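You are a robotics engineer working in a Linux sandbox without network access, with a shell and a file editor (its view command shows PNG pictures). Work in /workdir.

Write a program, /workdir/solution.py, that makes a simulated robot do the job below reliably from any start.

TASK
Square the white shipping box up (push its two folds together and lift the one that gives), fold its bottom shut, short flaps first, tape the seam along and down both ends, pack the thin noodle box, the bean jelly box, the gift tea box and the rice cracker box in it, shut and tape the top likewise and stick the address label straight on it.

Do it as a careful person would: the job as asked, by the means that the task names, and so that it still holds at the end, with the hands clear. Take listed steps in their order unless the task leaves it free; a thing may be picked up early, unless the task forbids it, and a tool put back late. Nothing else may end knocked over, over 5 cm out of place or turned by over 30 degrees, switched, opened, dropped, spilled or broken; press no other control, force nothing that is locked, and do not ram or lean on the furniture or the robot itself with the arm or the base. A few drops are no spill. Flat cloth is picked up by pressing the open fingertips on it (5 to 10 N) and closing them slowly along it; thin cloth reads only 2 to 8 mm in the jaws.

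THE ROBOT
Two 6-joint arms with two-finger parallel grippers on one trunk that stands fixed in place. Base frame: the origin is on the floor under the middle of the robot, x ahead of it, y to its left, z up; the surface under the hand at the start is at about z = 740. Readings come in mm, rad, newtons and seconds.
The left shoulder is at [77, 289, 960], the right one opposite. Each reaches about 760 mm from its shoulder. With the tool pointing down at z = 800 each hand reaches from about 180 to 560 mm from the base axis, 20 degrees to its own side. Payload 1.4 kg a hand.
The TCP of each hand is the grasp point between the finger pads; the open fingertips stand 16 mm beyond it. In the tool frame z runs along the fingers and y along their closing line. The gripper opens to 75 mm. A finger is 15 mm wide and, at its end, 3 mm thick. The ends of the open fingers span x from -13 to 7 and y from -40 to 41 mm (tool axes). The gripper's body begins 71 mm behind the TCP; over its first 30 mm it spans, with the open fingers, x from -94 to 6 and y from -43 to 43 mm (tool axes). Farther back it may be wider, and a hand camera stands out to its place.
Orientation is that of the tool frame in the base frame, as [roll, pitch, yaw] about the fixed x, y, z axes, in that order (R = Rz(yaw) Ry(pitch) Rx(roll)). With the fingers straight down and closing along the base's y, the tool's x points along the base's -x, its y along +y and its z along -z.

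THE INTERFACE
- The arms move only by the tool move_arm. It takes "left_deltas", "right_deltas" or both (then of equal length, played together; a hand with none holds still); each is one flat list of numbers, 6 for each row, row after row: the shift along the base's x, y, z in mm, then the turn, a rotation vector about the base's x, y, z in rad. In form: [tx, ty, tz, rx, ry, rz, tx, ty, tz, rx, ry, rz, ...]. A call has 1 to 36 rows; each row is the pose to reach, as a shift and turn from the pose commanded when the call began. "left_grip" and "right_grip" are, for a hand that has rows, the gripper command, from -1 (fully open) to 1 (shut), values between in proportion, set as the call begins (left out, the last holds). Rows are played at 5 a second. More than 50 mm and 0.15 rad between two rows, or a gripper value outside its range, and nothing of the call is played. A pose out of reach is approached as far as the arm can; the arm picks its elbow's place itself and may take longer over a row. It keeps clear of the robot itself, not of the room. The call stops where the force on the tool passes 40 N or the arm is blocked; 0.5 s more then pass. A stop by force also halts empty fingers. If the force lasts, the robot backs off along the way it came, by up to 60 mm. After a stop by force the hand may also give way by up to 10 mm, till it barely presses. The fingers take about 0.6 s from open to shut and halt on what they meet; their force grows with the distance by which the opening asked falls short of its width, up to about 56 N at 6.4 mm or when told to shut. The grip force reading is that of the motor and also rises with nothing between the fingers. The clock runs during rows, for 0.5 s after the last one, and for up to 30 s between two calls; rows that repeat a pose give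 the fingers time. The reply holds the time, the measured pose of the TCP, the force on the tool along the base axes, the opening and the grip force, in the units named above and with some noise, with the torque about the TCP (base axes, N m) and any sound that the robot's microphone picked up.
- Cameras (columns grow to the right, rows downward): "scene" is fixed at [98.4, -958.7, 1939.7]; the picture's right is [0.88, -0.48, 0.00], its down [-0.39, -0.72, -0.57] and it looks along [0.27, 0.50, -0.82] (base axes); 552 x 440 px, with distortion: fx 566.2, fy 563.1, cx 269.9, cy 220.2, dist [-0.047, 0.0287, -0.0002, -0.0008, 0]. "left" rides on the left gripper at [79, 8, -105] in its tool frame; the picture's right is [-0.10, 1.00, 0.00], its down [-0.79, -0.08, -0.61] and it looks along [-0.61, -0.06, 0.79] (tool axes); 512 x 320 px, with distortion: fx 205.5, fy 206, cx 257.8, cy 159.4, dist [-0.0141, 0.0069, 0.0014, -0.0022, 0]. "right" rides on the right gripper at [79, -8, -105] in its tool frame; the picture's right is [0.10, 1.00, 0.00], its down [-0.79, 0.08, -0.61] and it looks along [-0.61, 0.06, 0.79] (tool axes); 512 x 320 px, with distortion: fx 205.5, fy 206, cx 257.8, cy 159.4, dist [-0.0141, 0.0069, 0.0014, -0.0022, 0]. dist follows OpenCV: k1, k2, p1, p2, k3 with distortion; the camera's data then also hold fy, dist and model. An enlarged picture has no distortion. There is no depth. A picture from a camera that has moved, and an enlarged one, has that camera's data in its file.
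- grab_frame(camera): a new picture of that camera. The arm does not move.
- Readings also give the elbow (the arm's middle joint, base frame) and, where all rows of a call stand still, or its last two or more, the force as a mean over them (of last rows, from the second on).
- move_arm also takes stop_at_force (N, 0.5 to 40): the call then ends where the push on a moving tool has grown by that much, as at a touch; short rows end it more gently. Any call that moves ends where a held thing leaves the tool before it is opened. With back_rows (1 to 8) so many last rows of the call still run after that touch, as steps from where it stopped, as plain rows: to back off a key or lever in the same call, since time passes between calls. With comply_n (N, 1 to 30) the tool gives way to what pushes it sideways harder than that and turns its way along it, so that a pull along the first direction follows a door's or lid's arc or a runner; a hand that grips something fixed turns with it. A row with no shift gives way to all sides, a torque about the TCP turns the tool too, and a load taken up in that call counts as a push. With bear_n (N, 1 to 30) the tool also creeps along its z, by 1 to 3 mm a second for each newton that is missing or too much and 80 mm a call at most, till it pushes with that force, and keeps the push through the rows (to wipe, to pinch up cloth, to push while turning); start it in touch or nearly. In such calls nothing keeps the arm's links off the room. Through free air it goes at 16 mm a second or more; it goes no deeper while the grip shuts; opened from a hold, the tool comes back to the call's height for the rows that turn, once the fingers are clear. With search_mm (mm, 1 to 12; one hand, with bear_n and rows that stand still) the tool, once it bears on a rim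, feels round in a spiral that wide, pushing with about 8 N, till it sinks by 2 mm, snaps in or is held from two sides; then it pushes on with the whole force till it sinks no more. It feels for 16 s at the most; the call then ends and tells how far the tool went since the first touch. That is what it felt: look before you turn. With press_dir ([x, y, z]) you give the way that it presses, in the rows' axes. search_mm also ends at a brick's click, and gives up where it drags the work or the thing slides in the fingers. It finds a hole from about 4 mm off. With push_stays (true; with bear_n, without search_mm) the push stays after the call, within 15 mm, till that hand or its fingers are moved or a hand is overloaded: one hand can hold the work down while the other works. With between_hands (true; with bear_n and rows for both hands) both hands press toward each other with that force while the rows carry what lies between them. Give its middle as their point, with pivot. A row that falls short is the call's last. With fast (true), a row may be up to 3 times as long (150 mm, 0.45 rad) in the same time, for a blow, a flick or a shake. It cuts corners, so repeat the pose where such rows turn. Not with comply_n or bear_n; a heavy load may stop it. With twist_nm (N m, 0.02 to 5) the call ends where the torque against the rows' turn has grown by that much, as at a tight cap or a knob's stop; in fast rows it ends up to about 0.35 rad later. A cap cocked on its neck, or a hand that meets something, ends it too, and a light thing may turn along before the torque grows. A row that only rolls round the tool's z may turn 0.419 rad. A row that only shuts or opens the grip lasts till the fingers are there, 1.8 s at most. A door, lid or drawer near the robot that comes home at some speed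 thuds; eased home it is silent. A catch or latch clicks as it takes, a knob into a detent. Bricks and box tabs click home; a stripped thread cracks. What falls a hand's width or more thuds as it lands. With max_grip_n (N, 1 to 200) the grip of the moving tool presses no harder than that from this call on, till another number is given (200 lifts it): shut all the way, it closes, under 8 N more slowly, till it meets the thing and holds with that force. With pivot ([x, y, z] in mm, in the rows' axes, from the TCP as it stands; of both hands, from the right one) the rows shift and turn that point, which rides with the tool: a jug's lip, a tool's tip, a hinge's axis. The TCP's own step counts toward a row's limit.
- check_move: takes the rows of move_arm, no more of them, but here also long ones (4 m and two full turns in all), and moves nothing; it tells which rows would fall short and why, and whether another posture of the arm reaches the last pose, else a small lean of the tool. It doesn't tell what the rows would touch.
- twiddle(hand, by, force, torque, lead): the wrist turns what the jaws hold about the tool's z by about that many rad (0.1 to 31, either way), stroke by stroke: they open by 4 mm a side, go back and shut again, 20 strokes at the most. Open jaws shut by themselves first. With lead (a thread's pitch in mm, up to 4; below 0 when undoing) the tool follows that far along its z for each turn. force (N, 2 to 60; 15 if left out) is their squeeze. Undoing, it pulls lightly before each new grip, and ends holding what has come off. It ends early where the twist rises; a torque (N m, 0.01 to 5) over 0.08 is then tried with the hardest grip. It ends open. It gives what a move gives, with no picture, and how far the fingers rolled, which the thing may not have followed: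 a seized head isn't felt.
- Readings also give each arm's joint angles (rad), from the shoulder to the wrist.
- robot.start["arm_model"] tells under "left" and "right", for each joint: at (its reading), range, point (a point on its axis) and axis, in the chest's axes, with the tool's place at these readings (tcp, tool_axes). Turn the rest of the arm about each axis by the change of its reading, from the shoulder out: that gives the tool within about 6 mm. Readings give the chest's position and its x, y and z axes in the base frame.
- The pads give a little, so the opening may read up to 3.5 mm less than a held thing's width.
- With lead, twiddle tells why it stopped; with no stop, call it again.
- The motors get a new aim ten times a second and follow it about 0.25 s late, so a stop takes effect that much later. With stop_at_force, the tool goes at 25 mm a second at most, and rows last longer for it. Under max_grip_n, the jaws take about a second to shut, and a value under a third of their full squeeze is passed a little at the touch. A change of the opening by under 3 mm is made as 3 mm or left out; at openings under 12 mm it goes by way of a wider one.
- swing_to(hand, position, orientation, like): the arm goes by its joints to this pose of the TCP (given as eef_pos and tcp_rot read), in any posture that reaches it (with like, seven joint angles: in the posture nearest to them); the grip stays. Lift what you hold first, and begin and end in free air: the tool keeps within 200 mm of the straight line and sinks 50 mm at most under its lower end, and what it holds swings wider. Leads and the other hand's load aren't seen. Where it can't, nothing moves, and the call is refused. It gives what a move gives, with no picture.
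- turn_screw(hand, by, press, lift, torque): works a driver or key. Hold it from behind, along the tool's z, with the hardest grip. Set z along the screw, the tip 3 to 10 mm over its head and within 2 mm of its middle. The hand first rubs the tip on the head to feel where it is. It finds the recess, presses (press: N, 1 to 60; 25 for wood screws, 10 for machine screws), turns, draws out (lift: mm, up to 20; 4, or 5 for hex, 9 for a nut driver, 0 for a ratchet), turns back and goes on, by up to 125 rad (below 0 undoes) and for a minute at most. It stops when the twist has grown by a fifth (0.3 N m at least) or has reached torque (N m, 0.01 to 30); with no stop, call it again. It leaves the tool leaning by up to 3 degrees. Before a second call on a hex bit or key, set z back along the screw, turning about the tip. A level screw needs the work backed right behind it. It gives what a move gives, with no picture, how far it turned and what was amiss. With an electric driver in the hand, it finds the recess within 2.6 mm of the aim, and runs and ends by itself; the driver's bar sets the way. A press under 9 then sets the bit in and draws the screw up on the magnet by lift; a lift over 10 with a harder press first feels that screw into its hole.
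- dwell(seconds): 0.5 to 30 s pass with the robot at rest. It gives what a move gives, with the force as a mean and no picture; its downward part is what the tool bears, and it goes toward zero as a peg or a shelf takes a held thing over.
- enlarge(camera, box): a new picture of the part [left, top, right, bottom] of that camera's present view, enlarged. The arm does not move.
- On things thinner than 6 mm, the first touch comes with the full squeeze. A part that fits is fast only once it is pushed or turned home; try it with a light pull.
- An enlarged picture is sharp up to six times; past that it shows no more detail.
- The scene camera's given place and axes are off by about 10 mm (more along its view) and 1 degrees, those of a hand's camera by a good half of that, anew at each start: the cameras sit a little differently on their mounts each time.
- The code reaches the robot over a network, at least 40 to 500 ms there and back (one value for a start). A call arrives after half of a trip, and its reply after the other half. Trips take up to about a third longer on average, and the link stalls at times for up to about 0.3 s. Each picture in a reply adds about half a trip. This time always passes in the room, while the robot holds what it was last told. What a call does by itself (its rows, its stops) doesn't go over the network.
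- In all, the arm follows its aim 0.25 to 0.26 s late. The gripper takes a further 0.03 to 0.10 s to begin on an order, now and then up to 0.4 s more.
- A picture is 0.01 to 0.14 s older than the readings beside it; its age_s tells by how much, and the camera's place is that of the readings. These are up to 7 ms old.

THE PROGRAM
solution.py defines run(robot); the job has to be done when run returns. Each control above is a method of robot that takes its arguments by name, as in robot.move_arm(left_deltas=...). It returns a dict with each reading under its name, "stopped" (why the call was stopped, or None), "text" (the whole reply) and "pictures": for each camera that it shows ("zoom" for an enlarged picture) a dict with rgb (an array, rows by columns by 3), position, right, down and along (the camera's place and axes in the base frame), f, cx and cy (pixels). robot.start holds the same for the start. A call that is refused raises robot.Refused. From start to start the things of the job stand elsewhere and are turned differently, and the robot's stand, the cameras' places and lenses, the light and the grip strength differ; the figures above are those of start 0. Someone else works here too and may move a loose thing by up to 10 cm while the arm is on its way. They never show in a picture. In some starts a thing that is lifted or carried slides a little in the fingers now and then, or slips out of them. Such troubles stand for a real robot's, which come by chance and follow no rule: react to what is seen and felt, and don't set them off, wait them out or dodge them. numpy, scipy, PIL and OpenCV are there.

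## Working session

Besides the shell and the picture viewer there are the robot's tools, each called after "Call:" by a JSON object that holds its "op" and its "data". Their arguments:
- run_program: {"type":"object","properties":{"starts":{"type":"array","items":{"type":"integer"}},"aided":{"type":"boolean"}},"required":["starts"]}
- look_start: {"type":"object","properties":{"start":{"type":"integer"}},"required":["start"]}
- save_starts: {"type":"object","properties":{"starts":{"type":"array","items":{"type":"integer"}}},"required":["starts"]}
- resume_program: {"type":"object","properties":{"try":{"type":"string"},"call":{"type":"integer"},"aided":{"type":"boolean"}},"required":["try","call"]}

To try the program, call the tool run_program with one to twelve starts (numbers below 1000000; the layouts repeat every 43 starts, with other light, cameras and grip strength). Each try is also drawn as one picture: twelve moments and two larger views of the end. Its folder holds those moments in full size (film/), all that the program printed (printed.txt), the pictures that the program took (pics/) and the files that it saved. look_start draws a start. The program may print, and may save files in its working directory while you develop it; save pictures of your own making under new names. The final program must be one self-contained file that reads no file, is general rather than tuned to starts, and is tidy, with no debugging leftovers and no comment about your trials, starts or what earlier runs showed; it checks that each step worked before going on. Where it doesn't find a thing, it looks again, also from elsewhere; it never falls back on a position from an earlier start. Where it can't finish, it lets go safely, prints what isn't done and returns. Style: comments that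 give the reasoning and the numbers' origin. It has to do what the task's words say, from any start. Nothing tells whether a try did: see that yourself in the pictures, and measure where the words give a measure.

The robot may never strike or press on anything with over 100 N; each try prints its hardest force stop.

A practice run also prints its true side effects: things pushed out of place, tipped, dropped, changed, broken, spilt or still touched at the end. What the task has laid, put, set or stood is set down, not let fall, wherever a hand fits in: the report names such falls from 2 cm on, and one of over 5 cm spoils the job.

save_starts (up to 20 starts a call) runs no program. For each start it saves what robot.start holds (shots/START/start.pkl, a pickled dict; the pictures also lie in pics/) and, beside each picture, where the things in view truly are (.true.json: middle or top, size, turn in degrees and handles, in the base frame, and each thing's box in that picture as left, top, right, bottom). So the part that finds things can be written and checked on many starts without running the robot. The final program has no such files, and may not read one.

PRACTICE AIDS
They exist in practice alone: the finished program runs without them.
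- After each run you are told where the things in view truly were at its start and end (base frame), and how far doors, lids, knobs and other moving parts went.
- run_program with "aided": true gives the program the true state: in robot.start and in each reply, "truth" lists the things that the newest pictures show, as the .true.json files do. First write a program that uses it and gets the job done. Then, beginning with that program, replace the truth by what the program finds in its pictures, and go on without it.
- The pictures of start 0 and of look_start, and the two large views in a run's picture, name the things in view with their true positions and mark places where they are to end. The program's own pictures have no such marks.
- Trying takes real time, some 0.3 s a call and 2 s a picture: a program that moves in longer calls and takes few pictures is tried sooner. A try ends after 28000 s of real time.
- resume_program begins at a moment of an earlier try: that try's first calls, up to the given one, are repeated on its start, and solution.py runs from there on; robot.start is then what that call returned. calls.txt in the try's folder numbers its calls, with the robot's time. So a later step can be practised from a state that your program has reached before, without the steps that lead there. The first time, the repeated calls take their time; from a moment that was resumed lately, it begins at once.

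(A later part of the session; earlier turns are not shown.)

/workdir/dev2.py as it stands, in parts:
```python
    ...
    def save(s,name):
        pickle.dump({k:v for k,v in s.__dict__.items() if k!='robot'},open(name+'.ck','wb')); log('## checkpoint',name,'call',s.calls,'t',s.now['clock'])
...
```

```bash
cd /workdir && cat src/steps2.py
```

```text
from steps1 import *


class Flaps:
    """Poses of the hands at the flaps of the upright carton; the top of `box` is where the flaps lie when shut."""

    def __init__(self, box):
        self.box, self.u, self.v = box, box.u, box.v
        self.low_left = tool(-Z + 1.54 * box.u + 0.14 * box.v, -Z)      # leaning 57 degrees, for the left arm's reach

    def upright(self, lean):
        return turn(self.u, lean) @ tool(-Z, -self.v)

    def short(self, h, angle, push=0.0, off=0.0, up=0.0):
        """A hand at its short flap: the left one with shut fingers, the right one with the outer of its open fingers.

        From 45 degrees on the tips slide toward the crease, so that their friction holds the light carton down."""
        out = SIDE[h] * self.u
        along, normal = cosd(angle) * Z - sind(angle) * out, cosd(angle) * out + sind(angle) * Z
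        tip = self.box.at(0, -14, up - 5.5) + LONG / 2 * out + np.interp(angle, [45, 90], [70, 62]) * along + (off + 2) * normal
        if h == 'left':
            return (*by_tip(tip + 4 * normal, self.low_left), -push * normal)
        return (*by_tip(tip - 37.5 * out, self.upright(np.interp(angle, [0, 90], [20, 10]))), -push * normal)

    def bridge(self, up, push=0.0, along=0.0):
        """The open right hand in the middle, one finger on each short flap."""
        return (*by_tip(self.box.at(along, -14, up - 3.5), self.upright(10 + max(0, up) / 8)), -push * Z)

    def slanted(self, lean, out):
        return turn(self.u, out) @ tool(-sind(lean) * self.u - cosd(lean) * Z, Z)

    def long_held(self, side, angle, back=0.0, down=0.0):
        """The left hand holding a long flap (side -1: the near one) by its left end."""
        fold = turn(side * self.u, angle)
        R = fold @ tool(sind(82) * self.u - cosd(82) * Z, -Z)
        return self.box.at(0, side * 87, -2) + fold @ (66 * Z - 103 * self.u) - back * R[:, 2], R, -down * Z

    def on_near(self, up, push, across):
        return (*by_tip(self.box.at(50, across, 2.5 + up), self.slanted(25, 25)), -push * Z)

    def on_both(self, up, push=0.0, across=0.0, along=-78.0, angle=90.0):
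        """The left hand, half open, one finger on either side of the seam; it pushes square to a far flap at this angle."""
        lean = 55 + 9 * cosd(angle)                                     # flatter where it is high, for the arm's reach
        return (*by_tip(self.box.at(along, across, 4.5 + up), tool(sind(lean) * self.u - cosd(lean) * Z, -Z)),
                -push * (cosd(angle) * self.v + sind(angle) * Z))

    def on_far(self, angle, push, off=0.0):
        """As on_both, the far finger 68 mm from the crease of the far flap."""
        return self.on_both(68 * cosd(angle) + off * sind(angle), push, 68 * (1 - sind(angle)) + off * cosd(angle), -78 - 12 * cosd(angle), angle)


class Closing(Opening):
    # ------------------------------------------------------------ folding

    def straighten(self, state, place):
        """Sets the carton square on its place, held by two adjoining flaps: sheared by 7 degrees, it would buckle under the folding."""
        def gripping(h, lean, pose, shear, off=0.0, up=0.0):
            box = Block(pose, state.size + up * Z)
            if h == 'left':
                return box.at(-65 - 87 * sind(shear), -87 * cosd(shear), off - 16), tool(sind(lean) * box.u - cosd(lean) * Z, -Z)
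            return box.at(LONG / 2, 0, off - 22), turn(Z, -shear) @ Flaps(box).upright(lean)

        def way(h, shear):
            here, there = (self.box.pose, self.shear), (place, shear)
            leaning = lambda lean: [gripping(h, lean, *w) for w in ((*here, 60), here, (*here, 0, 4), (*there, 0, 4), there)]
            leans = (52, 60, 42, 32, 68) if h == 'left' else (30, 20, 10, 40)
            return leaning(*self.choose(h, lambda lean: leaning(lean)[1:], [(lean,) for lean in leans], 0.05))

        for slack in (1, 1.2, 1.4, 1.7, 2):
            self.find_box(state)
            miss = np.abs(np.r_[self.box.pose - place, self.shear])
            if (miss < slack * vec(12, 12, 4, 2.5)).all():
                return
            ways = {h: way(h, -1) for h in HANDS}
            if miss[2] > 20 or self.room('left', ways['left'][1:]) < -0.03:         # the right hand alone brings it near first
                ways = {'right': way('right', self.shear)}
            self.swing(**{h: self.in_reach(h, w[0]) for h, w in ways.items()}, grip={h: -0.2 for h in ways})
            self.move(**{h: w[1] for h, w in ways.items()}, speed=60)
            self.move(**{h: w[1] for h, w in ways.items()}, hold=4, grip={h: 1 for h in ways}, max_grip_n=200)
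            self.note('straighten', *map(self.gap, ways))  #dev
            if min(map(self.gap, ways)) > 1.5:                          # each has its flap
                self.move(**{h: w[2:] for h, w in ways.items()}, speed=50, spin=0.2)
                self.box = Block(place, state.size)
            self.move(**{h: self.goal(h) for h in ways}, hold=3, grip={h: 0 for h in ways})
            self.move(**{h: self.in_reach(h, raised(self.goal(h), 60)) for h in ways})
            self.rest()
        raise Trouble('the carton does not stay square on its place')

    def fold_short_flaps(self):
        """A flap needs about 4 N, far more than the carton's friction bears, so both are folded at once and alike."""
        at = Flaps(self.box)
        both = lambda *ways: {h: [at.short(h, *w) for w in ways] for h in HANDS}
        self.swing(left=at.short('left', 0, 0, 70)[:2], right=at.short('right', 0, 0, 110, 35)[:2], grip={'left': 1, 'right': -1})
        self.move(**both((0, 0, 25, 35), (0, 0, 15)))
        self.settle(**{h: at.short(h, 0, 0, 15) for h in HANDS}, within=2, tries=1)
        self.move(**both((0,), (8, 2), (25, 2.7)), speed=40)
        self.move(**both((45, 3.3), (65, 4)), speed=50)
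        self.move(**both((80, 4.5), (94, 4.5)), speed=50)
        push = 4.5
        while push < 9 and self.tip('left')[2] > at.box.at(0)[2] - 1:   # the right finger has to pass over this flap
            push += 0.7
            self.move(left=at.short('left', 94, push))
        # Friction keeps the sliding hand 3 mm back, and the empty carton follows it by about 9 mm. Sunk 20 mm, the fingers'
        # wedges still hold both flaps if they are 6 mm off the middle; each further try aims a little differently.
        middle = (-12 if self.goods else -3) + next(self.aims)
        self.move(right=at.bridge(2, 3, middle - 4), speed=40)
        self.move(right=at.bridge(-20, 5, middle), speed=40)
        self.move(left=[at.short('left', 70, 0, 5), at.short('left', 40, 0, 60)], speed=80)
        self.note('bridge', push, self.tip('right') - at.box.at(0), look='left')  #dev

    def hold_short_flaps(self):
        """Where the near long flap already keeps the short ones in, the right hand comes down on them from above."""
        at, middle = Flaps(self.box), next(self.aims) / 2
        self.swing(right=at.bridge(120, 0, middle)[:2], grip={'right': -1})
        self.move(right=at.bridge(30, 0, middle), speed=80)
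        self.settle(right=at.bridge(30, 0, middle)[:2])
        self.move(right=[at.bridge(8, 0, middle), at.bridge(-20, 5, middle)], speed=40)

    def press_near_flap(self, at):
        self.swing(right=at.on_near(100, 0, -70)[:2], grip={'right': 1})
        self.move(right=[at.on_near(*w) for w in ((75, 0, -62), (55, 2, -52), (25, 5, -42), (0, 11, -38))], speed=50)

    def bend_long_flap(self, side, rests=0):
        """Gripped and turned about its crease, the flap does not push the carton away. Returns False if it is missed or jams.

        It jams on short flaps that stand up by 6 degrees, so the right hand holds them down: itself, or with the near flap."""
        at = Flaps(self.box)
        self.move(left=at.long_held(side, rests, 70), grip={'left': -0.2})
        if side > 0:
            self.press_near_flap(at)
        self.move(left=at.long_held(side, rests), speed=60)
        self.grip('left', 1, max_grip_n=200)
        self.note('long flap', side, self.gap('left'), self.pose('left')[0] - self.goal('left')[0])  #dev
        bends, angles = self.gap('left') > 1.5, np.linspace(rests, 35, 4)
        if bends:
            self.move(left=[at.long_held(side, a, 0, 3) for a in angles[1:]], spin=0.4)
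            self.note('bent', self.pose('left')[0] - self.goal('left')[0], truth=True)  #dev
            bends = (self.pose('left')[0] - self.goal('left')[0])[2] < 8           # a jammed flap holds the hand up
            if not bends:
                self.move(left=[at.long_held(side, a) for a in angles[2::-2]])
        if not bends:
            self.grip('left', 0)
            self.move(left=at.long_held(side, rests, 70))
        self.move(right=[at.bridge(0), at.bridge(120)] if side < 0 else [at.on_near(0, 0, -38), at.on_near(100, 0, -65)], speed=100)
        self.rest('right')
        if bends:
            self.move(left=[at.long_held(side, a, 0, 3) for a in (50, 64, 75)], spin=0.4)
            self.move(left=[at.long_held(side, a, 0, 1) for a in (60, 42)])
            self.grip('left', 0)
            self.move(left=at.long_held(side, 42, 70))
        return bends

    def square_up(self, state):
        self.straighten(state, self.station)
        self.aims = cycle((0, 5, -5))
        self.near_rests = 0                                             # the near long flap's angle; once bent it springs back to 30

    def fold_flaps(self, shut):
        """Folds the short flaps of the standing carton in, and the long ones half over them."""
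        for _ in range(5):
            if self.box.size[2] > shut.size[2]:
                self.box = Block(self.box.pose, shut.size)
            else:
                self.spin(shut, -90)
            if self.near_rests:
                self.hold_short_flaps()
            else:
                self.fold_short_flaps()
            done = self.bend_long_flap(-1, self.near_rests)
            if done:
                self.near_rests = 30
                done = self.bend_long_flap(1)
            self.rest()
            if done:
                return
        raise Trouble('the long flaps do not fold over the short ones')

    def lid_is_flat(self, at):
        """Whether the pressing left hand has sunk as far as the shut flaps let it, and stays on the seam."""
        miss = self.tip('left') - at.box.at(0)
        self.note('pressed', miss @ at.v, miss[2])  #dev
        return miss[2] < 0.5 and abs(miss @ at.v) < 11

    def press_flaps(self):
        """Presses the half-bent long flaps flat. The left hand stays on them. Returns False, the hands at rest, if they do not lie flat."""
        at = Flaps(self.box)
        self.swing(left=self.in_reach('left', at.on_both(105, 0, 45, -90, 30)), grip={'left': 0})
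        self.press_near_flap(at)
        self.move(left=[at.on_far(*w) for w in ((28, 0, 12), (36, 1), (50, 3), (64, 4.5), (77, 6), (90, 10))], speed=50)
        across = 0.0
        for _ in range(3):                                              # the far flap's slope pushes the soft arm aside
            miss = (self.tip('left') - at.box.at(0)) @ at.v
            if abs(miss) < 4:
                break
            across -= miss
            self.move(left=at.on_both(0, 10, across), speed=40)
        self.move(left=at.on_both(0, 20, across / 2), right=at.on_near(0, 0, -38))
        self.move(right=at.on_near(90, 0, -60))
        self.rest('right')
        if self.lid_is_flat(at):
            return True
        self.move(left=[at.on_both(0), at.on_far(60, 0), at.on_far(36, 0, 25)], speed=60)
        self.rest('left')
        return False

    def hold_flaps(self, taped):
        """Puts the left hand on the seam, where it also keeps the carton from sliding under the gun."""
        if not taped:
            return self.press_flaps()
        at = Flaps(self.box)
        self.swing(left=self.in_reach('left', at.on_both(55)), grip={'left': 0})
        self.move(left=[at.on_both(0), at.on_both(0, 20)], speed=80)
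        return True

    # ------------------------------------------------------------ taping

    def fetch_gun(self):
        for _ in range(4):
            if self.room('right', [TAPING.lying(self.gun)]) < 0:
                self.shift_gun([self.parking])
            if self.take_gun(TAPING):
                self.arm['right'].works_at = TAPING.in_tool(TAPING.ROLLER)
                self.move(right=self.above('right', TAPING.lying(self.gun), 175), speed=80)
                return
        raise Trouble('the tape gun cannot be picked up')

    def park_gun(self):
        self.bring_gun(TAPING, self.parking)
        self.rest('right')

    def stroke(self):
        """Lays tape from about 50 mm down the right end over the top, to 25 mm short of the left end, and cuts it."""
        box, at = self.box, Flaps(self.box)
        u, end = box.u, -95
        gun = lambda along, up, lean, push=0 * Z: TAPING.rolling(box.at(along, 0, up), u, lean, push)
        self.swing(right=gun(190, -30, 25)[:2])
        self.note('gun up', truth=True, look='right')  #dev
        low = -52 if box.size[2] > 150 else -47                         # on the shut carton, clear of the bottom's tape
        self.move(right=gun(150, low, 25), speed=60)
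        self.settle(right=gun(150, low, 25)[:2])
        self.move(right=gun(134, low, 25), speed=30)
        # 6.5 N make the tape stick, 9 N would tip the carton; the roller goes wide round the corner so as not to catch it.
        self.move(right=[gun(134, low, 25, -6.5 * u), gun(134, -5, 25, -6.5 * u), gun(134, 8, 25, -4 * u), gun(132, 22, 25, -1 * u)], speed=25)
        self.move(right=[gun(118, 22, 15), gun(108, 17, 10), gun(105, 14, 5, -5 * Z), gun(20, 12, 0, -7 * Z)], speed=35)
        self.move(left=[at.on_both(0), at.on_both(35), at.on_both(50, along=-220)])
        self.rest('left')
        self.move(right=gun(end, 12, 0, -7 * Z), speed=40)
        self.move(right=[gun(end, 12, lean, -6 * Z) for lean in (15, 25, 32, 38)], spin=0.25, hold=2)     # tipping it cuts the tape
        self.move(right=[gun(end, 12, 35), gun(end, 60, 20), gun(220, 60, 15)], speed=120)

    def turn_by(self, by):
        """Turns the carton and slides it to the station, pinched between the fingertips by two opposite walls.

        The left hand's wall has to face between 55 and 152 degrees, or the arms cross; so the turn may fall short of `by`."""
        box = self.box
        n = max((box.u, box.v, -box.u, -box.v), key=lambda d: d @ turn(Z, 107 if by < 0 else 80) @ X)
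        by = max(by, 55 - heading(n))
        half = LONG / 2 + 2 if abs(n @ box.u) > 0.9 else WIDE / 2 + 4
        # The tips' friction turns the empty carton. The packed one takes about 0.45 N m, so they also push toward the leading corners.
        pinch, lever = (6, 0) if self.goods else (9, np.clip(-by / 8, -1, 1) * half / 5)
        shift = Block(self.station, box.size).c - box.c

        def at(h, lean, s, off=0.0, up=0.0, push=0.0):
            out = turn(Z, s * by) @ n * -SIDE[h]
            p = box.at(0, 0, -22) + s * shift + half * out + lever * cross(out, Z)
            p, R = against(p, out, self.outward(h, p, lean, None if h == 'left' else -out), box.at(0)[2])
            return p + off * out + up * Z, R, -push * out

        def way(h, lean):
            return ([at(h, lean, 0, 18, 50), at(h, lean, 0, 18), at(h, lean, 0, -3)] + [at(h, lean, s, push=pinch) for s in np.linspace(0, 1, 7)]
                    + [at(h, lean, 1), at(h, lean, 1, 18), at(h, lean, 1, 18, 50)])

        ways = {h: way(h, *self.choose(h, lambda lean: way(h, lean), [(lean,) for lean in leans]))
                for h, leans in (('left', (40, 50, 60, 70)), ('right', (0, 10, 20, 30, 40)))}
        self.note('turn_by', by, [round(np.degrees(np.arccos(-w[0][1][2, 2]))) for w in ways.values()])  #dev
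        self.swing(**{h: w[0][:2] for h, w in ways.items()}, grip={'left': 1, 'right': 1})
        self.move(**{h: w[1:] for h, w in ways.items()}, speed=70)
        self.rest()
        self.box = Block((*self.station[:2], box.yaw + by), box.size)

    def spin(self, state, yaw, further=0, slack=1.0):
        """Brings the carton to the station at this yaw, clockwise unless it is just past it, and by `further` degrees more."""
        self.box = Block((*self.box.pose[:2], yaw + further + wrap(self.box.yaw - yaw - 60, 180) + 60), state.size)
        for attempt in range(8):
            self.find_box(state, WALLS[state])
            by, allowed = yaw - self.box.yaw, slack * (1 + attempt / 6)
            if abs(by) < 4.5 * allowed and np.linalg.norm(self.box.pose[:2] - self.station[:2]) < 14 * allowed:
                return
            self.turn_by(by)
        raise Trouble('the carton does not turn as it should')

    def taped(self):
        """Where the hands at rest see tape: down the right end, on the right and left halves of the seam, and down the left end."""
        box, views = self.box, self.look()

        def brown(places, normal):
            points = np.array([[box.at(along, across, up) for across in (-13, 13)] for along, up in places])
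            samples = [view.sample(BROWN, points) for view in views if (view.place - points[0, 0]) @ normal > 20]
            strongest = np.fmax.reduce(np.concatenate(samples + [np.full((len(places), 1), np.nan)], 1), 1)
            self.note('   brown', np.round(strongest, 2).tolist())  #dev
            return not (strongest < 0.15).any()                         # what is hidden counts for nothing

        ends = [brown([(side * 123.5, up) for up in (-12, -28)], side * box.u) for side in (1, -1)]
        halves = [brown([(side * along, 0) for along in range(0, 111, 18)], Z) for side in (1, -1)]
        return ends[0], halves[0], halves[1], ends[1]

    def tape(self, state):
        """The gun reaches only the right end, so the seam gets two overlapping strips, with a half turn between them."""
        self.shift_gun([self.parking])
        further = 0
        for _ in range(8):
            self.spin(state, -90, further)
            right_end, right, left, left_end = self.taped()
            self.note('strip', right_end, right, left, left_end, truth=True)  #dev
            self.save(f'strip{state.size[2]:.0f}_{self.calls}')  #dev
            further = 180 * (right_end and right)
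            if further and left and left_end:
                return
            if not further and self.hold_flaps(left):
                self.fetch_gun()
                self.stroke()
                self.park_gun()
        raise Trouble('the tape does not stick all along the seam')

    # ------------------------------------------------------------ turning over

    def stand_up(self):
        """From the tube to standing on its top flaps, the bottom flaps up."""
        biases = cycle((5, 2.5, 7))                                     # about 4 mm off either way, the pinch shears the tube
        for attempt in range(8):
            if self.find_box(TUBE, STANDING) is STANDING:
                return
            if self.shear > 7 + attempt:                                # the fingertips would slide on its leaning ends
                self.square_again()
            elif self.box.at(LONG / 2, -33)[0] < 300:                   # the right hand's camera would meet the robot
                self.tumble((15, 65), 68, 65, 15, self.uneven + 3)      # hardly lifted, it only slides back to the station
            else:
                self.tumble((-33, 35), 193, 168, -50, self.uneven + 0.5 * self.shear + next(biases))
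        raise Trouble('the carton does not stand up')

    def turn_over(self):
        for _ in range(6):
            state = self.find_box(BOTTOM_UP, LYING, OPEN)
            if state is OPEN:
                return
            self.tumble(*(((-60, 117), 200, 148, 15) if state is BOTTOM_UP else ((3, 40), 113, 92, -48)))
        raise Trouble('the carton does not tip over')
```

```bash
cd /workdir && cat src/steps3.py
```

```text
from steps2 import *


def pinching(tip, ahead, slant, pitch):
    """The fingers one over the other on a label that runs `ahead`, coming in at a slant and pitched down."""
    along = turn(Z, slant) @ ahead
    return by_tip(tip, turn(cross(Z, ahead), pitch) @ tool(along, cross(Z, along)))


# Two stacks, lengthwise and side by side: how far from the carton's middle, and how far the hand leans toward it so that the
# fingers clear the wall. Over the near stack it leans less, or the wrist's motor would come down on the far flap.
STACKS = {'far': (35, 10), 'near': (-31, -5)}
FLOOR = 7.0                         # two layers of card
BESIDE = 42.0                       # the label's middle from the seam: 76 mm wide, it fits on one flap


class Job(Closing):
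    def __init__(self, robot):
        super().__init__(robot)
        self.stacks = dict.fromkeys(STACKS, FLOOR)                      # how high the carton is filled on either side
        self.attempts = dict.fromkeys(GOODS, 0)
        self.aside = np.zeros(3)                                        # how far from the station the carton is packed
        self.label_laid = False

    # ------------------------------------------------------------ packing

    def relay_for(self, item, hold, others):
        """A place where the left hand can set the item down and the right hand can take it, or None.

        The two hands' ideas of a place differ by up to 15 mm, so it should lie that far inside the right one's reach."""
        def in_right_reach(spot):
            farther = spot.pose + margin * unit((spot.c - self.arm['right'].base) * [1, 1, 0])
            return all(self.hold_for('right', Block(pose, item.size), others) for pose in (farther, spot.pose))

        for margin in (15, 0):
            spot = self.free_spot(item, hold, others, self.station[:2] + [-20, 250], in_right_reach)
            if spot:
                return spot
        return None

    def around_item(self, name, carton=None):
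        return self.obstacles(name) + [Block(self.box.pose if carton is None else carton, self.box.size + [14, 14, 0])]

    def plain_move(self, name, others):
        """How the right hand packs the item, or else how the left one hands it on; None if neither can."""
        item = self.goods[name]
        hold = self.hold_for('right', item, others)
        if hold:
            return self.put_in, name, hold
        hold = self.hold_for('left', item, others)
        spot = hold and self.relay_for(item, hold, others)
        return spot and (self.hand_on, name, hold, spot)

    def way_out(self, name):
        """Where the carton can slide, counted from the station, so that the hands get at an item that lies against it; or None."""
        things = self.obstacles() + gun_blocks(self.gun)
        for aside in (vec(0, -55, 0), vec(0, 55, 0), vec(0, -95, 0), vec(0, -135, 0)) if apart([self.box], [self.goods[name]]) < 70 else ():
            way = [Block(pose, self.box.size) for pose in np.linspace(self.box.pose, self.station + aside, 4)]
            if apart(way, things) > min(8, apart([self.box], things) - 4) and self.plain_move(name, self.around_item(name, way[-1].pose)):
                return aside
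        return None

    def nearer(self, item, hold, others):
        """A place 70 mm nearer to the middle of the left arm's reach to which the item can slide freely, or None."""
        for aside in (0, 25, -25, 50, -50):
            shift = turn(Z, aside) @ unit(vec(400, 250, TABLE) - item.c)
            spots = [Block(item.pose + by * shift, item.size) for by in (25, 50, 70)]
            if apart(spots, others) > min(8, apart([item], others)) and all(self.fits('left', spot, hold, others, 578) for spot in spots):
                return spots[-1]
        return None

    def next_move(self):
        """The item to deal with next and how: in the listed order, as far as the hands get at them without many attempts."""
        for name in sorted(self.goods, key=lambda name: self.attempts[name] // 6):
            move = self.plain_move(name, self.around_item(name))
            if move:
                return move
        for name in sorted(self.goods, key=lambda name: (self.attempts[name] // 2, -apart([self.goods[name]], self.around_item(name)))):
            item, others, aside = self.goods[name], self.around_item(name), self.way_out(name)
            if aside is not None and (aside != self.aside).any():
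                return self.make_way, name, aside
            hold = self.hold_for('left', item, others, askew=True)
            spot = hold and self.nearer(item, hold, others)
            way = self.dragging('left', item.at(0), 70 * unit(vec(400, 250, TABLE) - item.c), others)
            moves = list(filter(None, (spot and (self.tug, name, hold, spot), way and (self.draw_near, name, way))))
            if moves:
                return moves[self.attempts[name] % len(moves)]
        raise Trouble('the hands do not get at the ' + ' and the '.join(self.goods))

    def lies(self, name, item):
        """Notes where an item has come to lie. In the carton it is done with, and the stacks that it covers go on from it."""
        self.goods[name], box = item, self.box
        if box and box.distance(item.c) < 0:
            across = (self.goods.pop(name).outline() - box.c) @ box.v
            for side, (middle, _) in STACKS.items():
                if across.min() - 22 < middle < across.max() + 22:
                    self.stacks[side] = max(self.stacks[side], item.at(0)[2] - TABLE)

    def make_way(self, name, aside):
        """Draws the carton away from an item, so that a finger fits between them."""
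        self.aside = aside
        self.straighten(OPEN, self.station + aside)

    def tug(self, name, hold, spot):
        """A hold askew is too weak to carry the item, so it stays on the table while the left hand draws it nearer."""
        if self.take('left', name, hold, lift=3):
            self.let_go('left', spot, hold)
        self.move(left=self.above('left', self.goal('left'), 150))
        self.rest('left')

    def draw_near(self, name, way):
        """Draws an item that no hand can grip nearer by its top."""
        self.drag(1, left=way)
        self.rest('left')

    def put_in(self, name, hold):
        """Sets the item on the lower of the two stacks."""
        taken = self.take('right', name, hold)
        if taken:
            item, box = self.goods[name], self.box
            side, way = min(self.stacks, key=self.stacks.get), np.sign(item.u @ box.u)
            middle, roll = STACKS[side]
            there = lambda across, floor: Block((*box.at(-way * hold[0] * hold[4], across)[:2], box.yaw + 90 * (1 - way)), item.size, floor)
            over, entering = holding(there(0, box.size[2] + 16), hold), holding(there(0.6 * middle, 120), hold, 0, roll * way / 2)
            self.move(right=self.lane('right', self.goal('right'), CLEAR['right']))
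            self.swing(right=over)
            self.settle(right=over)
            self.move(right=entering, speed=100)
            self.put('right', there(middle, self.stacks[side]), hold, roll * way)
            self.move(right=[entering, over], speed=120)
            self.note('packed', name, self.stacks, look='right', truth=True)  #dev
        else:
            self.move(right=self.lane('right', self.goal('right'), CLEAR['right']))
        self.rest('right')
        return taken

    def find_fallen(self, name):
        """Finds an item that has slipped out of a hand. In the carton it is put on its stack, or else the stacks go on from it."""
        box = self.box
        self.swing(right=by_tip(box.at(-25, 0, 50), tool(-Z, -box.u)), hold=2, grip={'right': -1})
        views = self.look('right')
        self.rest('right')
        inside = np.array([box.at(along, across, 35 - box.size[2]) for along in range(-100, 101, 5) for across in range(-70, 71, 5)])
        self.note('colour inside', (views[0].sample(GOODS[name][1], inside) > 0.2).mean(), truth=True)  #dev
        if (views[0].sample(GOODS[name][1], inside) > 0.2).mean() < 0.015:
            self.goods[name], self.lost = self.find_item(name, self.look_aside()), None
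            return
        shapes = [Item(name, on_side, floor) for on_side in (False, True) for floor in {FLOOR, *self.stacks.values()}]
        match = max((best_match(shape, views, search(shape, views, grid(box.pose, 78, 6), range(0, 180, 8), 4)) for shape in shapes),
                    key=lambda match: match.score)
        item = self.goods[name] = Block(match.pose, match.shape.size, match.shape.floor)
        self.lost = None
        walls = [part_of(box.pose, offset, (*size, box.size[2])) for s in (-1, 1) for offset, size in (((s * 120, 0), (7, 177)), ((0, s * 85), (247, 7)))]
        tilt = -np.clip((item.c - box.c) @ item.v / 3.5, -14, 14)
        holds = [(way, 0, -tilt, 0, way * np.clip((box.c - item.c) @ item.u, -24, 24)) for way in (1, -1)]
        hold = match.share > 0.5 and next((hold for hold in holds if self.fits('right', item, hold, walls)), None)
        self.note('fallen inside', item.pose, item.size, item.c[2], match.share, hold)  #dev
        if not (hold and self.put_in(name, hold)):
            self.lies(name, item)

    def pack(self):
        if not self.lost:
            self.check_goods(self.look_aside())
        for _ in range(24):
            self.straighten(OPEN, self.station + self.aside)
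            if self.lost:
                self.find_fallen(self.lost)
            elif self.goods:
                step, *how = self.next_move()
                self.note(step.__name__, *[getattr(x, 'pose', x) for x in how if not isinstance(x, list)])  #dev
                self.attempts[how[0]] += 1
                if not step(*how):                                      # unless it was set down, only a look tells where it lies
                    self.check_goods(self.look_aside())
            if not self.goods:
                return
        raise Trouble('the hands do not get at the ' + ' and the '.join(self.goods))

    # ------------------------------------------------------------ the label

    def on_feeder(self, slant, pitch, back, up=0.0):
        """The left hand at the label's overhanging end, its tips `back` mm from the label's middle."""
        ahead = turn(Z, self.label[2]) @ X
        return pinching(vec(*self.label[:2], TABLE + 75 + up + (back - 42) * pitch / 75) - back * ahead, ahead, slant, pitch)

    def on_lid(self, slant, along, up, across=BESIDE):
        return pinching(self.box.at(along, across, up), self.box.u, slant, 25)

    def take_label(self):
        """Pinches the label's free end, which overhangs by 25 mm, and peels it off the feeder."""
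        def ease(how):
            taking = [self.on_feeder(*how, *at) for at in ((80, 40), (72,), (40,))]
            room = min(self.room('left', taking, 30), self.room('left', [self.on_lid(how[0], -22, 80), self.on_lid(how[0], -39, 12)]))
            spare = min(self.spare('left', pose, [self.box], 30) for pose in taking)
            return min(room / 0.1, spare / 15, 1) - abs(how[0] + 25) / 200 - how[1] / 100

        for _ in range(3):
            before, how = self.label, max(product(range(-65, -24, 10), (15, 24, 33)), key=ease)
            self.swing(left=self.in_reach('left', self.on_feeder(*how, 90, 60)), hold=1, grip={'left': 0.2})
            self.label = self.find_label(self.look(), self.label)
            if np.abs(self.label - before).max() < 10:
                break
        self.note('label', self.label, how, ease(how))  #dev
        self.swing(left=self.in_reach('left', self.on_feeder(*how, 90, 60)), grip={'left': 0.2})    # it may have looked from elsewhere
        for back, speed in ((72, 150), (40, 40)):
            self.move(left=self.on_feeder(*how, back), speed=speed)
            self.settle(left=self.on_feeder(*how, back))
        self.grip('left', 1, 8, max_grip_n=30)
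        self.slant = how[0]
        self.move(left=self.on_feeder(*how, 48, 14), speed=20)
        self.move(left=self.in_reach('left', self.on_feeder(*how, 90, 65)), speed=30)
        self.note('label off', truth=True)  #dev

    def hang_label(self):
        """Holds the label over its place. It may have turned in the fingers, so the right hand looks and the left makes up for it.

        Returns how far beside the seam the left fingertips then are."""
        box, across = self.box, BESIDE

        def looking(lean, camera):
            side = turn(Z, camera) @ box.u
            return [by_tip(box.at(55, BESIDE, 100) - 40 * side, tool(lean * box.u - Z, side))]

        self.swing(left=self.on_lid(self.slant, -22, 80))
        self.swing(right=looking(*self.choose('right', looking, product((0, 0.2, 0.4), (100, 130, 160))))[0], hold=1, grip={'right': -1})
        for _ in range(4):
            self.move(left=self.on_lid(self.slant, -22, 80, across), speed=40)
            self.settle(left=self.on_lid(self.slant, -22, 80, across))
            views, place = self.look('right'), box.at(50, BESIDE)
            poses = search(HANGING_BAND, views, grid(place, 44, 4), box.yaw + np.arange(-24, 25, 3), 4)
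            band = best_match(HANGING_BAND, views, poses, spread=(15, 15, 8, 0, 12, 2, 12))
            turned, off = band.pose[2] - box.yaw, (band.pose[:2] - place[:2]) @ box.v[:2]
            self.note('hanging', band.pose, band.hits, band.seen, turned, off, self.slant, across)  #dev
            if band.hits < 18:
                self.slant = None
                raise Trouble('the label is not in the hand')
            if abs(turned) < 1.5 and abs(off) < 3:
                break
            self.slant -= turned
            across += 90 * sind(turned) - off                           # the band is 90 mm from the fingertips
        return across

    def on_label(self, label, along, up, push=0.0):
        return (*by_tip(label.at(along, 0, up), tool(0.2 * label.u - Z, -label.u)), -push * Z)

    def lay_label(self):
        """As the instruction card shows it: on top, along the seam and beside it."""
        if self.label_laid:
            return
        if self.slant is None:
            # Turned, the carton needs more of the table; and nearer to the right arm's foot, the two hands would meet over it.
            self.station = np.maximum(self.station, [max(self.edge + 135, 415), -280, -90])
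            self.spin(SHUT, -3, slack=1.3)                              # the seam now points where the left hand can lay the label
            self.take_label()
        across = self.hang_label()
        slant, self.slant, self.label_laid = self.slant, None, True
        # The far end droops and lands first; the hand then draws back as it sinks, so that the label lies down taut.
        self.move(left=[self.on_lid(slant, *w, across) for w in ((-21, 58), (-30, 40), (-36, 25), (-39, 12))], speed=30)
        label = part_of(self.box.pose, (0, BESIDE), self.box.size)
        self.swing(right=self.on_label(label, 45, 70)[:2], grip={'right': -0.3})
        self.move(right=[self.on_label(label, along, *w) for along in (45, 15, 5) for w in ((13,), (0, 6), (0, 6), (13,))][:-1], speed=60)
        self.grip('left', 0.75, max_grip_n=200)
        p, R = self.goal('left')
        self.move(left=(p - 29 * R[:, 2] + 3 * Z, R), speed=25)
        self.move(left=(p - 29 * R[:, 2] + 60 * (label.v + Z), R), speed=80)
        self.rest('left')
        self.move(right=[self.on_label(label, 5, 0), self.on_label(label, 5, 70)], speed=60)
        self.rest()

    def smooth_label(self):
        """Dabs the label down from end to end, along its edges and along its middle; a stroke would drag the carton."""
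        self.find_box(SHUT)
        guess = part_of(self.box.pose, (0, BESIDE), self.box.size).pose
        label = Block(self.find('the label on the carton', lambda views: around(BAND, views, guess, 0.5), self.look()).pose, self.box.size)
        self.note('band', label.pose, self.box.pose, (label.c - self.box.c) @ self.box.v, truth=True)  #dev
        self.swing(right=self.on_label(label, 50, 60)[:2])
        for grip, places in ((-0.55, range(48, -49, -24)), (0.5, range(-48, 49, 24))):
            self.move(right=self.on_label(label, places[0], 15), grip={'right': grip}, hold=2)
            self.move(right=[self.on_label(label, along, *w) for along in places for w in ((10,), (0,), (0, 6), (0, 6), (0,), (10,))], speed=60)
        self.move(right=self.on_label(label, 48, 80))
        self.note('band', truth=True)  #dev
        self.rest()
        if abs(label.yaw - self.box.yaw) > 8:
            print('The label is not quite straight.')

    def return_gun(self):
        """Lays the gun where it was, or as near to that as the arm reaches."""
        inward = unit(self.arm['right'].base[:2] - self.home[:2])
        self.shift_gun([self.home + [*(nearer * inward), -turned] for nearer, turned in ((0, 0), (10, 8), (20, 12), (28, 18))])

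    def steps(self):
        """Each step starts from what it sees, so that it can be taken up again after trouble."""
        return [('finding the things', self.survey),
                ('making room', self.make_room),
                ('squaring the box', self.square),
                ('standing it up', self.stand_up),
                ('setting it straight', lambda: self.square_up(STANDING)),
                ('folding the bottom shut', lambda: self.fold_flaps(BOTTOM_UP)),
                ('taping the bottom', lambda: self.tape(BOTTOM_UP)),
                ('turning the box over', self.turn_over),
                ('packing', self.pack),
                ('setting it straight again', lambda: self.square_up(OPEN)),
                ('folding the top shut', lambda: self.fold_flaps(SHUT)),
                ('taping the top', lambda: self.tape(SHUT)),
                ('laying the label on', self.lay_label),
                ('smoothing it down', self.smooth_label),
                ('putting the tape gun back', self.return_gun)]

    def attempt(self, name, step):
        """Tries a step up to four times. Returns whether it is done; either way the hands end empty and clear."""
        for tries_left in (3, 2, 1, 0):
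            try:
                step()
                return True
            except Trouble as trouble:
                print(f'Trouble with {name}: {trouble}')
                self.failed(trouble)  #dev
            if not tries_left:
                self.slant = None                                       # the label is let go, too
            for _ in range(3):
                try:
                    self.recover()
                    break
                except Trouble as trouble:
                    print(f'Trouble with letting go: {trouble}')
                    self.failed(trouble)  #dev
        return False


def run(robot):
    job = Job(robot)
    steps = job.steps()
    while steps and job.attempt(*steps[0]):
        steps.pop(0)
    if steps:
        print('Not done: ' + ', '.join(name for name, _ in steps) + '.')
```

```bash
cd /workdir && python3 -c "
from PIL import Image
import glob
ims=[]
for s in range(333,345):
    if s==337: continue
    im=Image.open(f'runs/107_start{s}/film.png'); ims.append((s,im))
print(ims[0][1].size)
for s in (333,334): print(sorted(glob.glob(f'runs/107_start{s}/film/*'))[-1], Image.open(sorted(glob.glob(f'runs/107_start{s}/film/*'))[-1]).size)
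"; ls runs/107_start333/pics | tail -12; tail -30 runs/107_start333/calls.txt | cut -c1-120
```

```text
(1280, 1000)
runs/107_start333/film/11_1397s.png (640, 400)
runs/107_start334/film/11_1448s.png (640, 400)
736_right.json
736_right.png
737_left.json
737_left.png
738_right.json
738_right.png
749_right.json
749_right.png
754_right.json
754_right.png
765_right.json
765_right.png
680 1340.9 s grab_frame
681 1341.0 s grab_frame
682 1344.0 s move_arm
683 1345.4 s move_arm
684 1353.2 s move_arm
685 1357.3 s move_arm
686 1358.5 s move_arm
687 1366.3 s move_arm
688 1370.6 s move_arm
689 1371.8 s move_arm
690 1374.8 s move_arm
691 1377.3 s move_arm
692 1377.4 s grab_frame
693 1378.7 s move_arm
694 1379.5 s move_arm
695 1380.3 s move_arm
696 1381.0 s move_arm
697 1381.1 s grab_frame
698 1382.9 s move_arm
699 1385.0 s move_arm
700 1386.0 s move_arm
701 1387.2 s move_arm
702 1388.4 s move_arm
703 1389.2 s move_arm
704 1390.4 s move_arm
705 1391.1 s move_arm
706 1392.7 s move_arm
707 1394.5 s move_arm
708 1394.5 s grab_frame
709 1396.9 s move_arm
```

```bash
cd /workdir && cat > ends.py <<'E'
# ends.py RUN [starts]: the end view (last film frame) of each try, on one sheet
import sys,glob,re
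from PIL import Image, ImageDraw
run=sys.argv[1]; want=sys.argv[2:]
ds=sorted(glob.glob(f'runs/{run}_start*'),key=lambda d:int(d.split('start')[1]))
ds=[d for d in ds if not want or d.split('start')[1] in want]
W,H=480,384; K=4 if len(ds)>6 else 3
S=Image.new('RGB',(W*K,H*((len(ds)+K-1)//K)))
for i,d in enumerate(ds):
    im=Image.open(sorted(glob.glob(d+'/film/*'))[-1]).convert('RGB'); w,h=im.size
    im=im.crop((int(w/2-h*.625),0,int(w/2+h*.625),h)).resize((W,H),Image.LANCZOS)
    ImageDraw.Draw(im).text((4,4),d.split('start')[1],fill=(255,255,0))
    S.paste(im,(i%K*W,i//K*H))
S.save('v/a.png')
E
python3 ends.py 107
```

```text
(no output)
```

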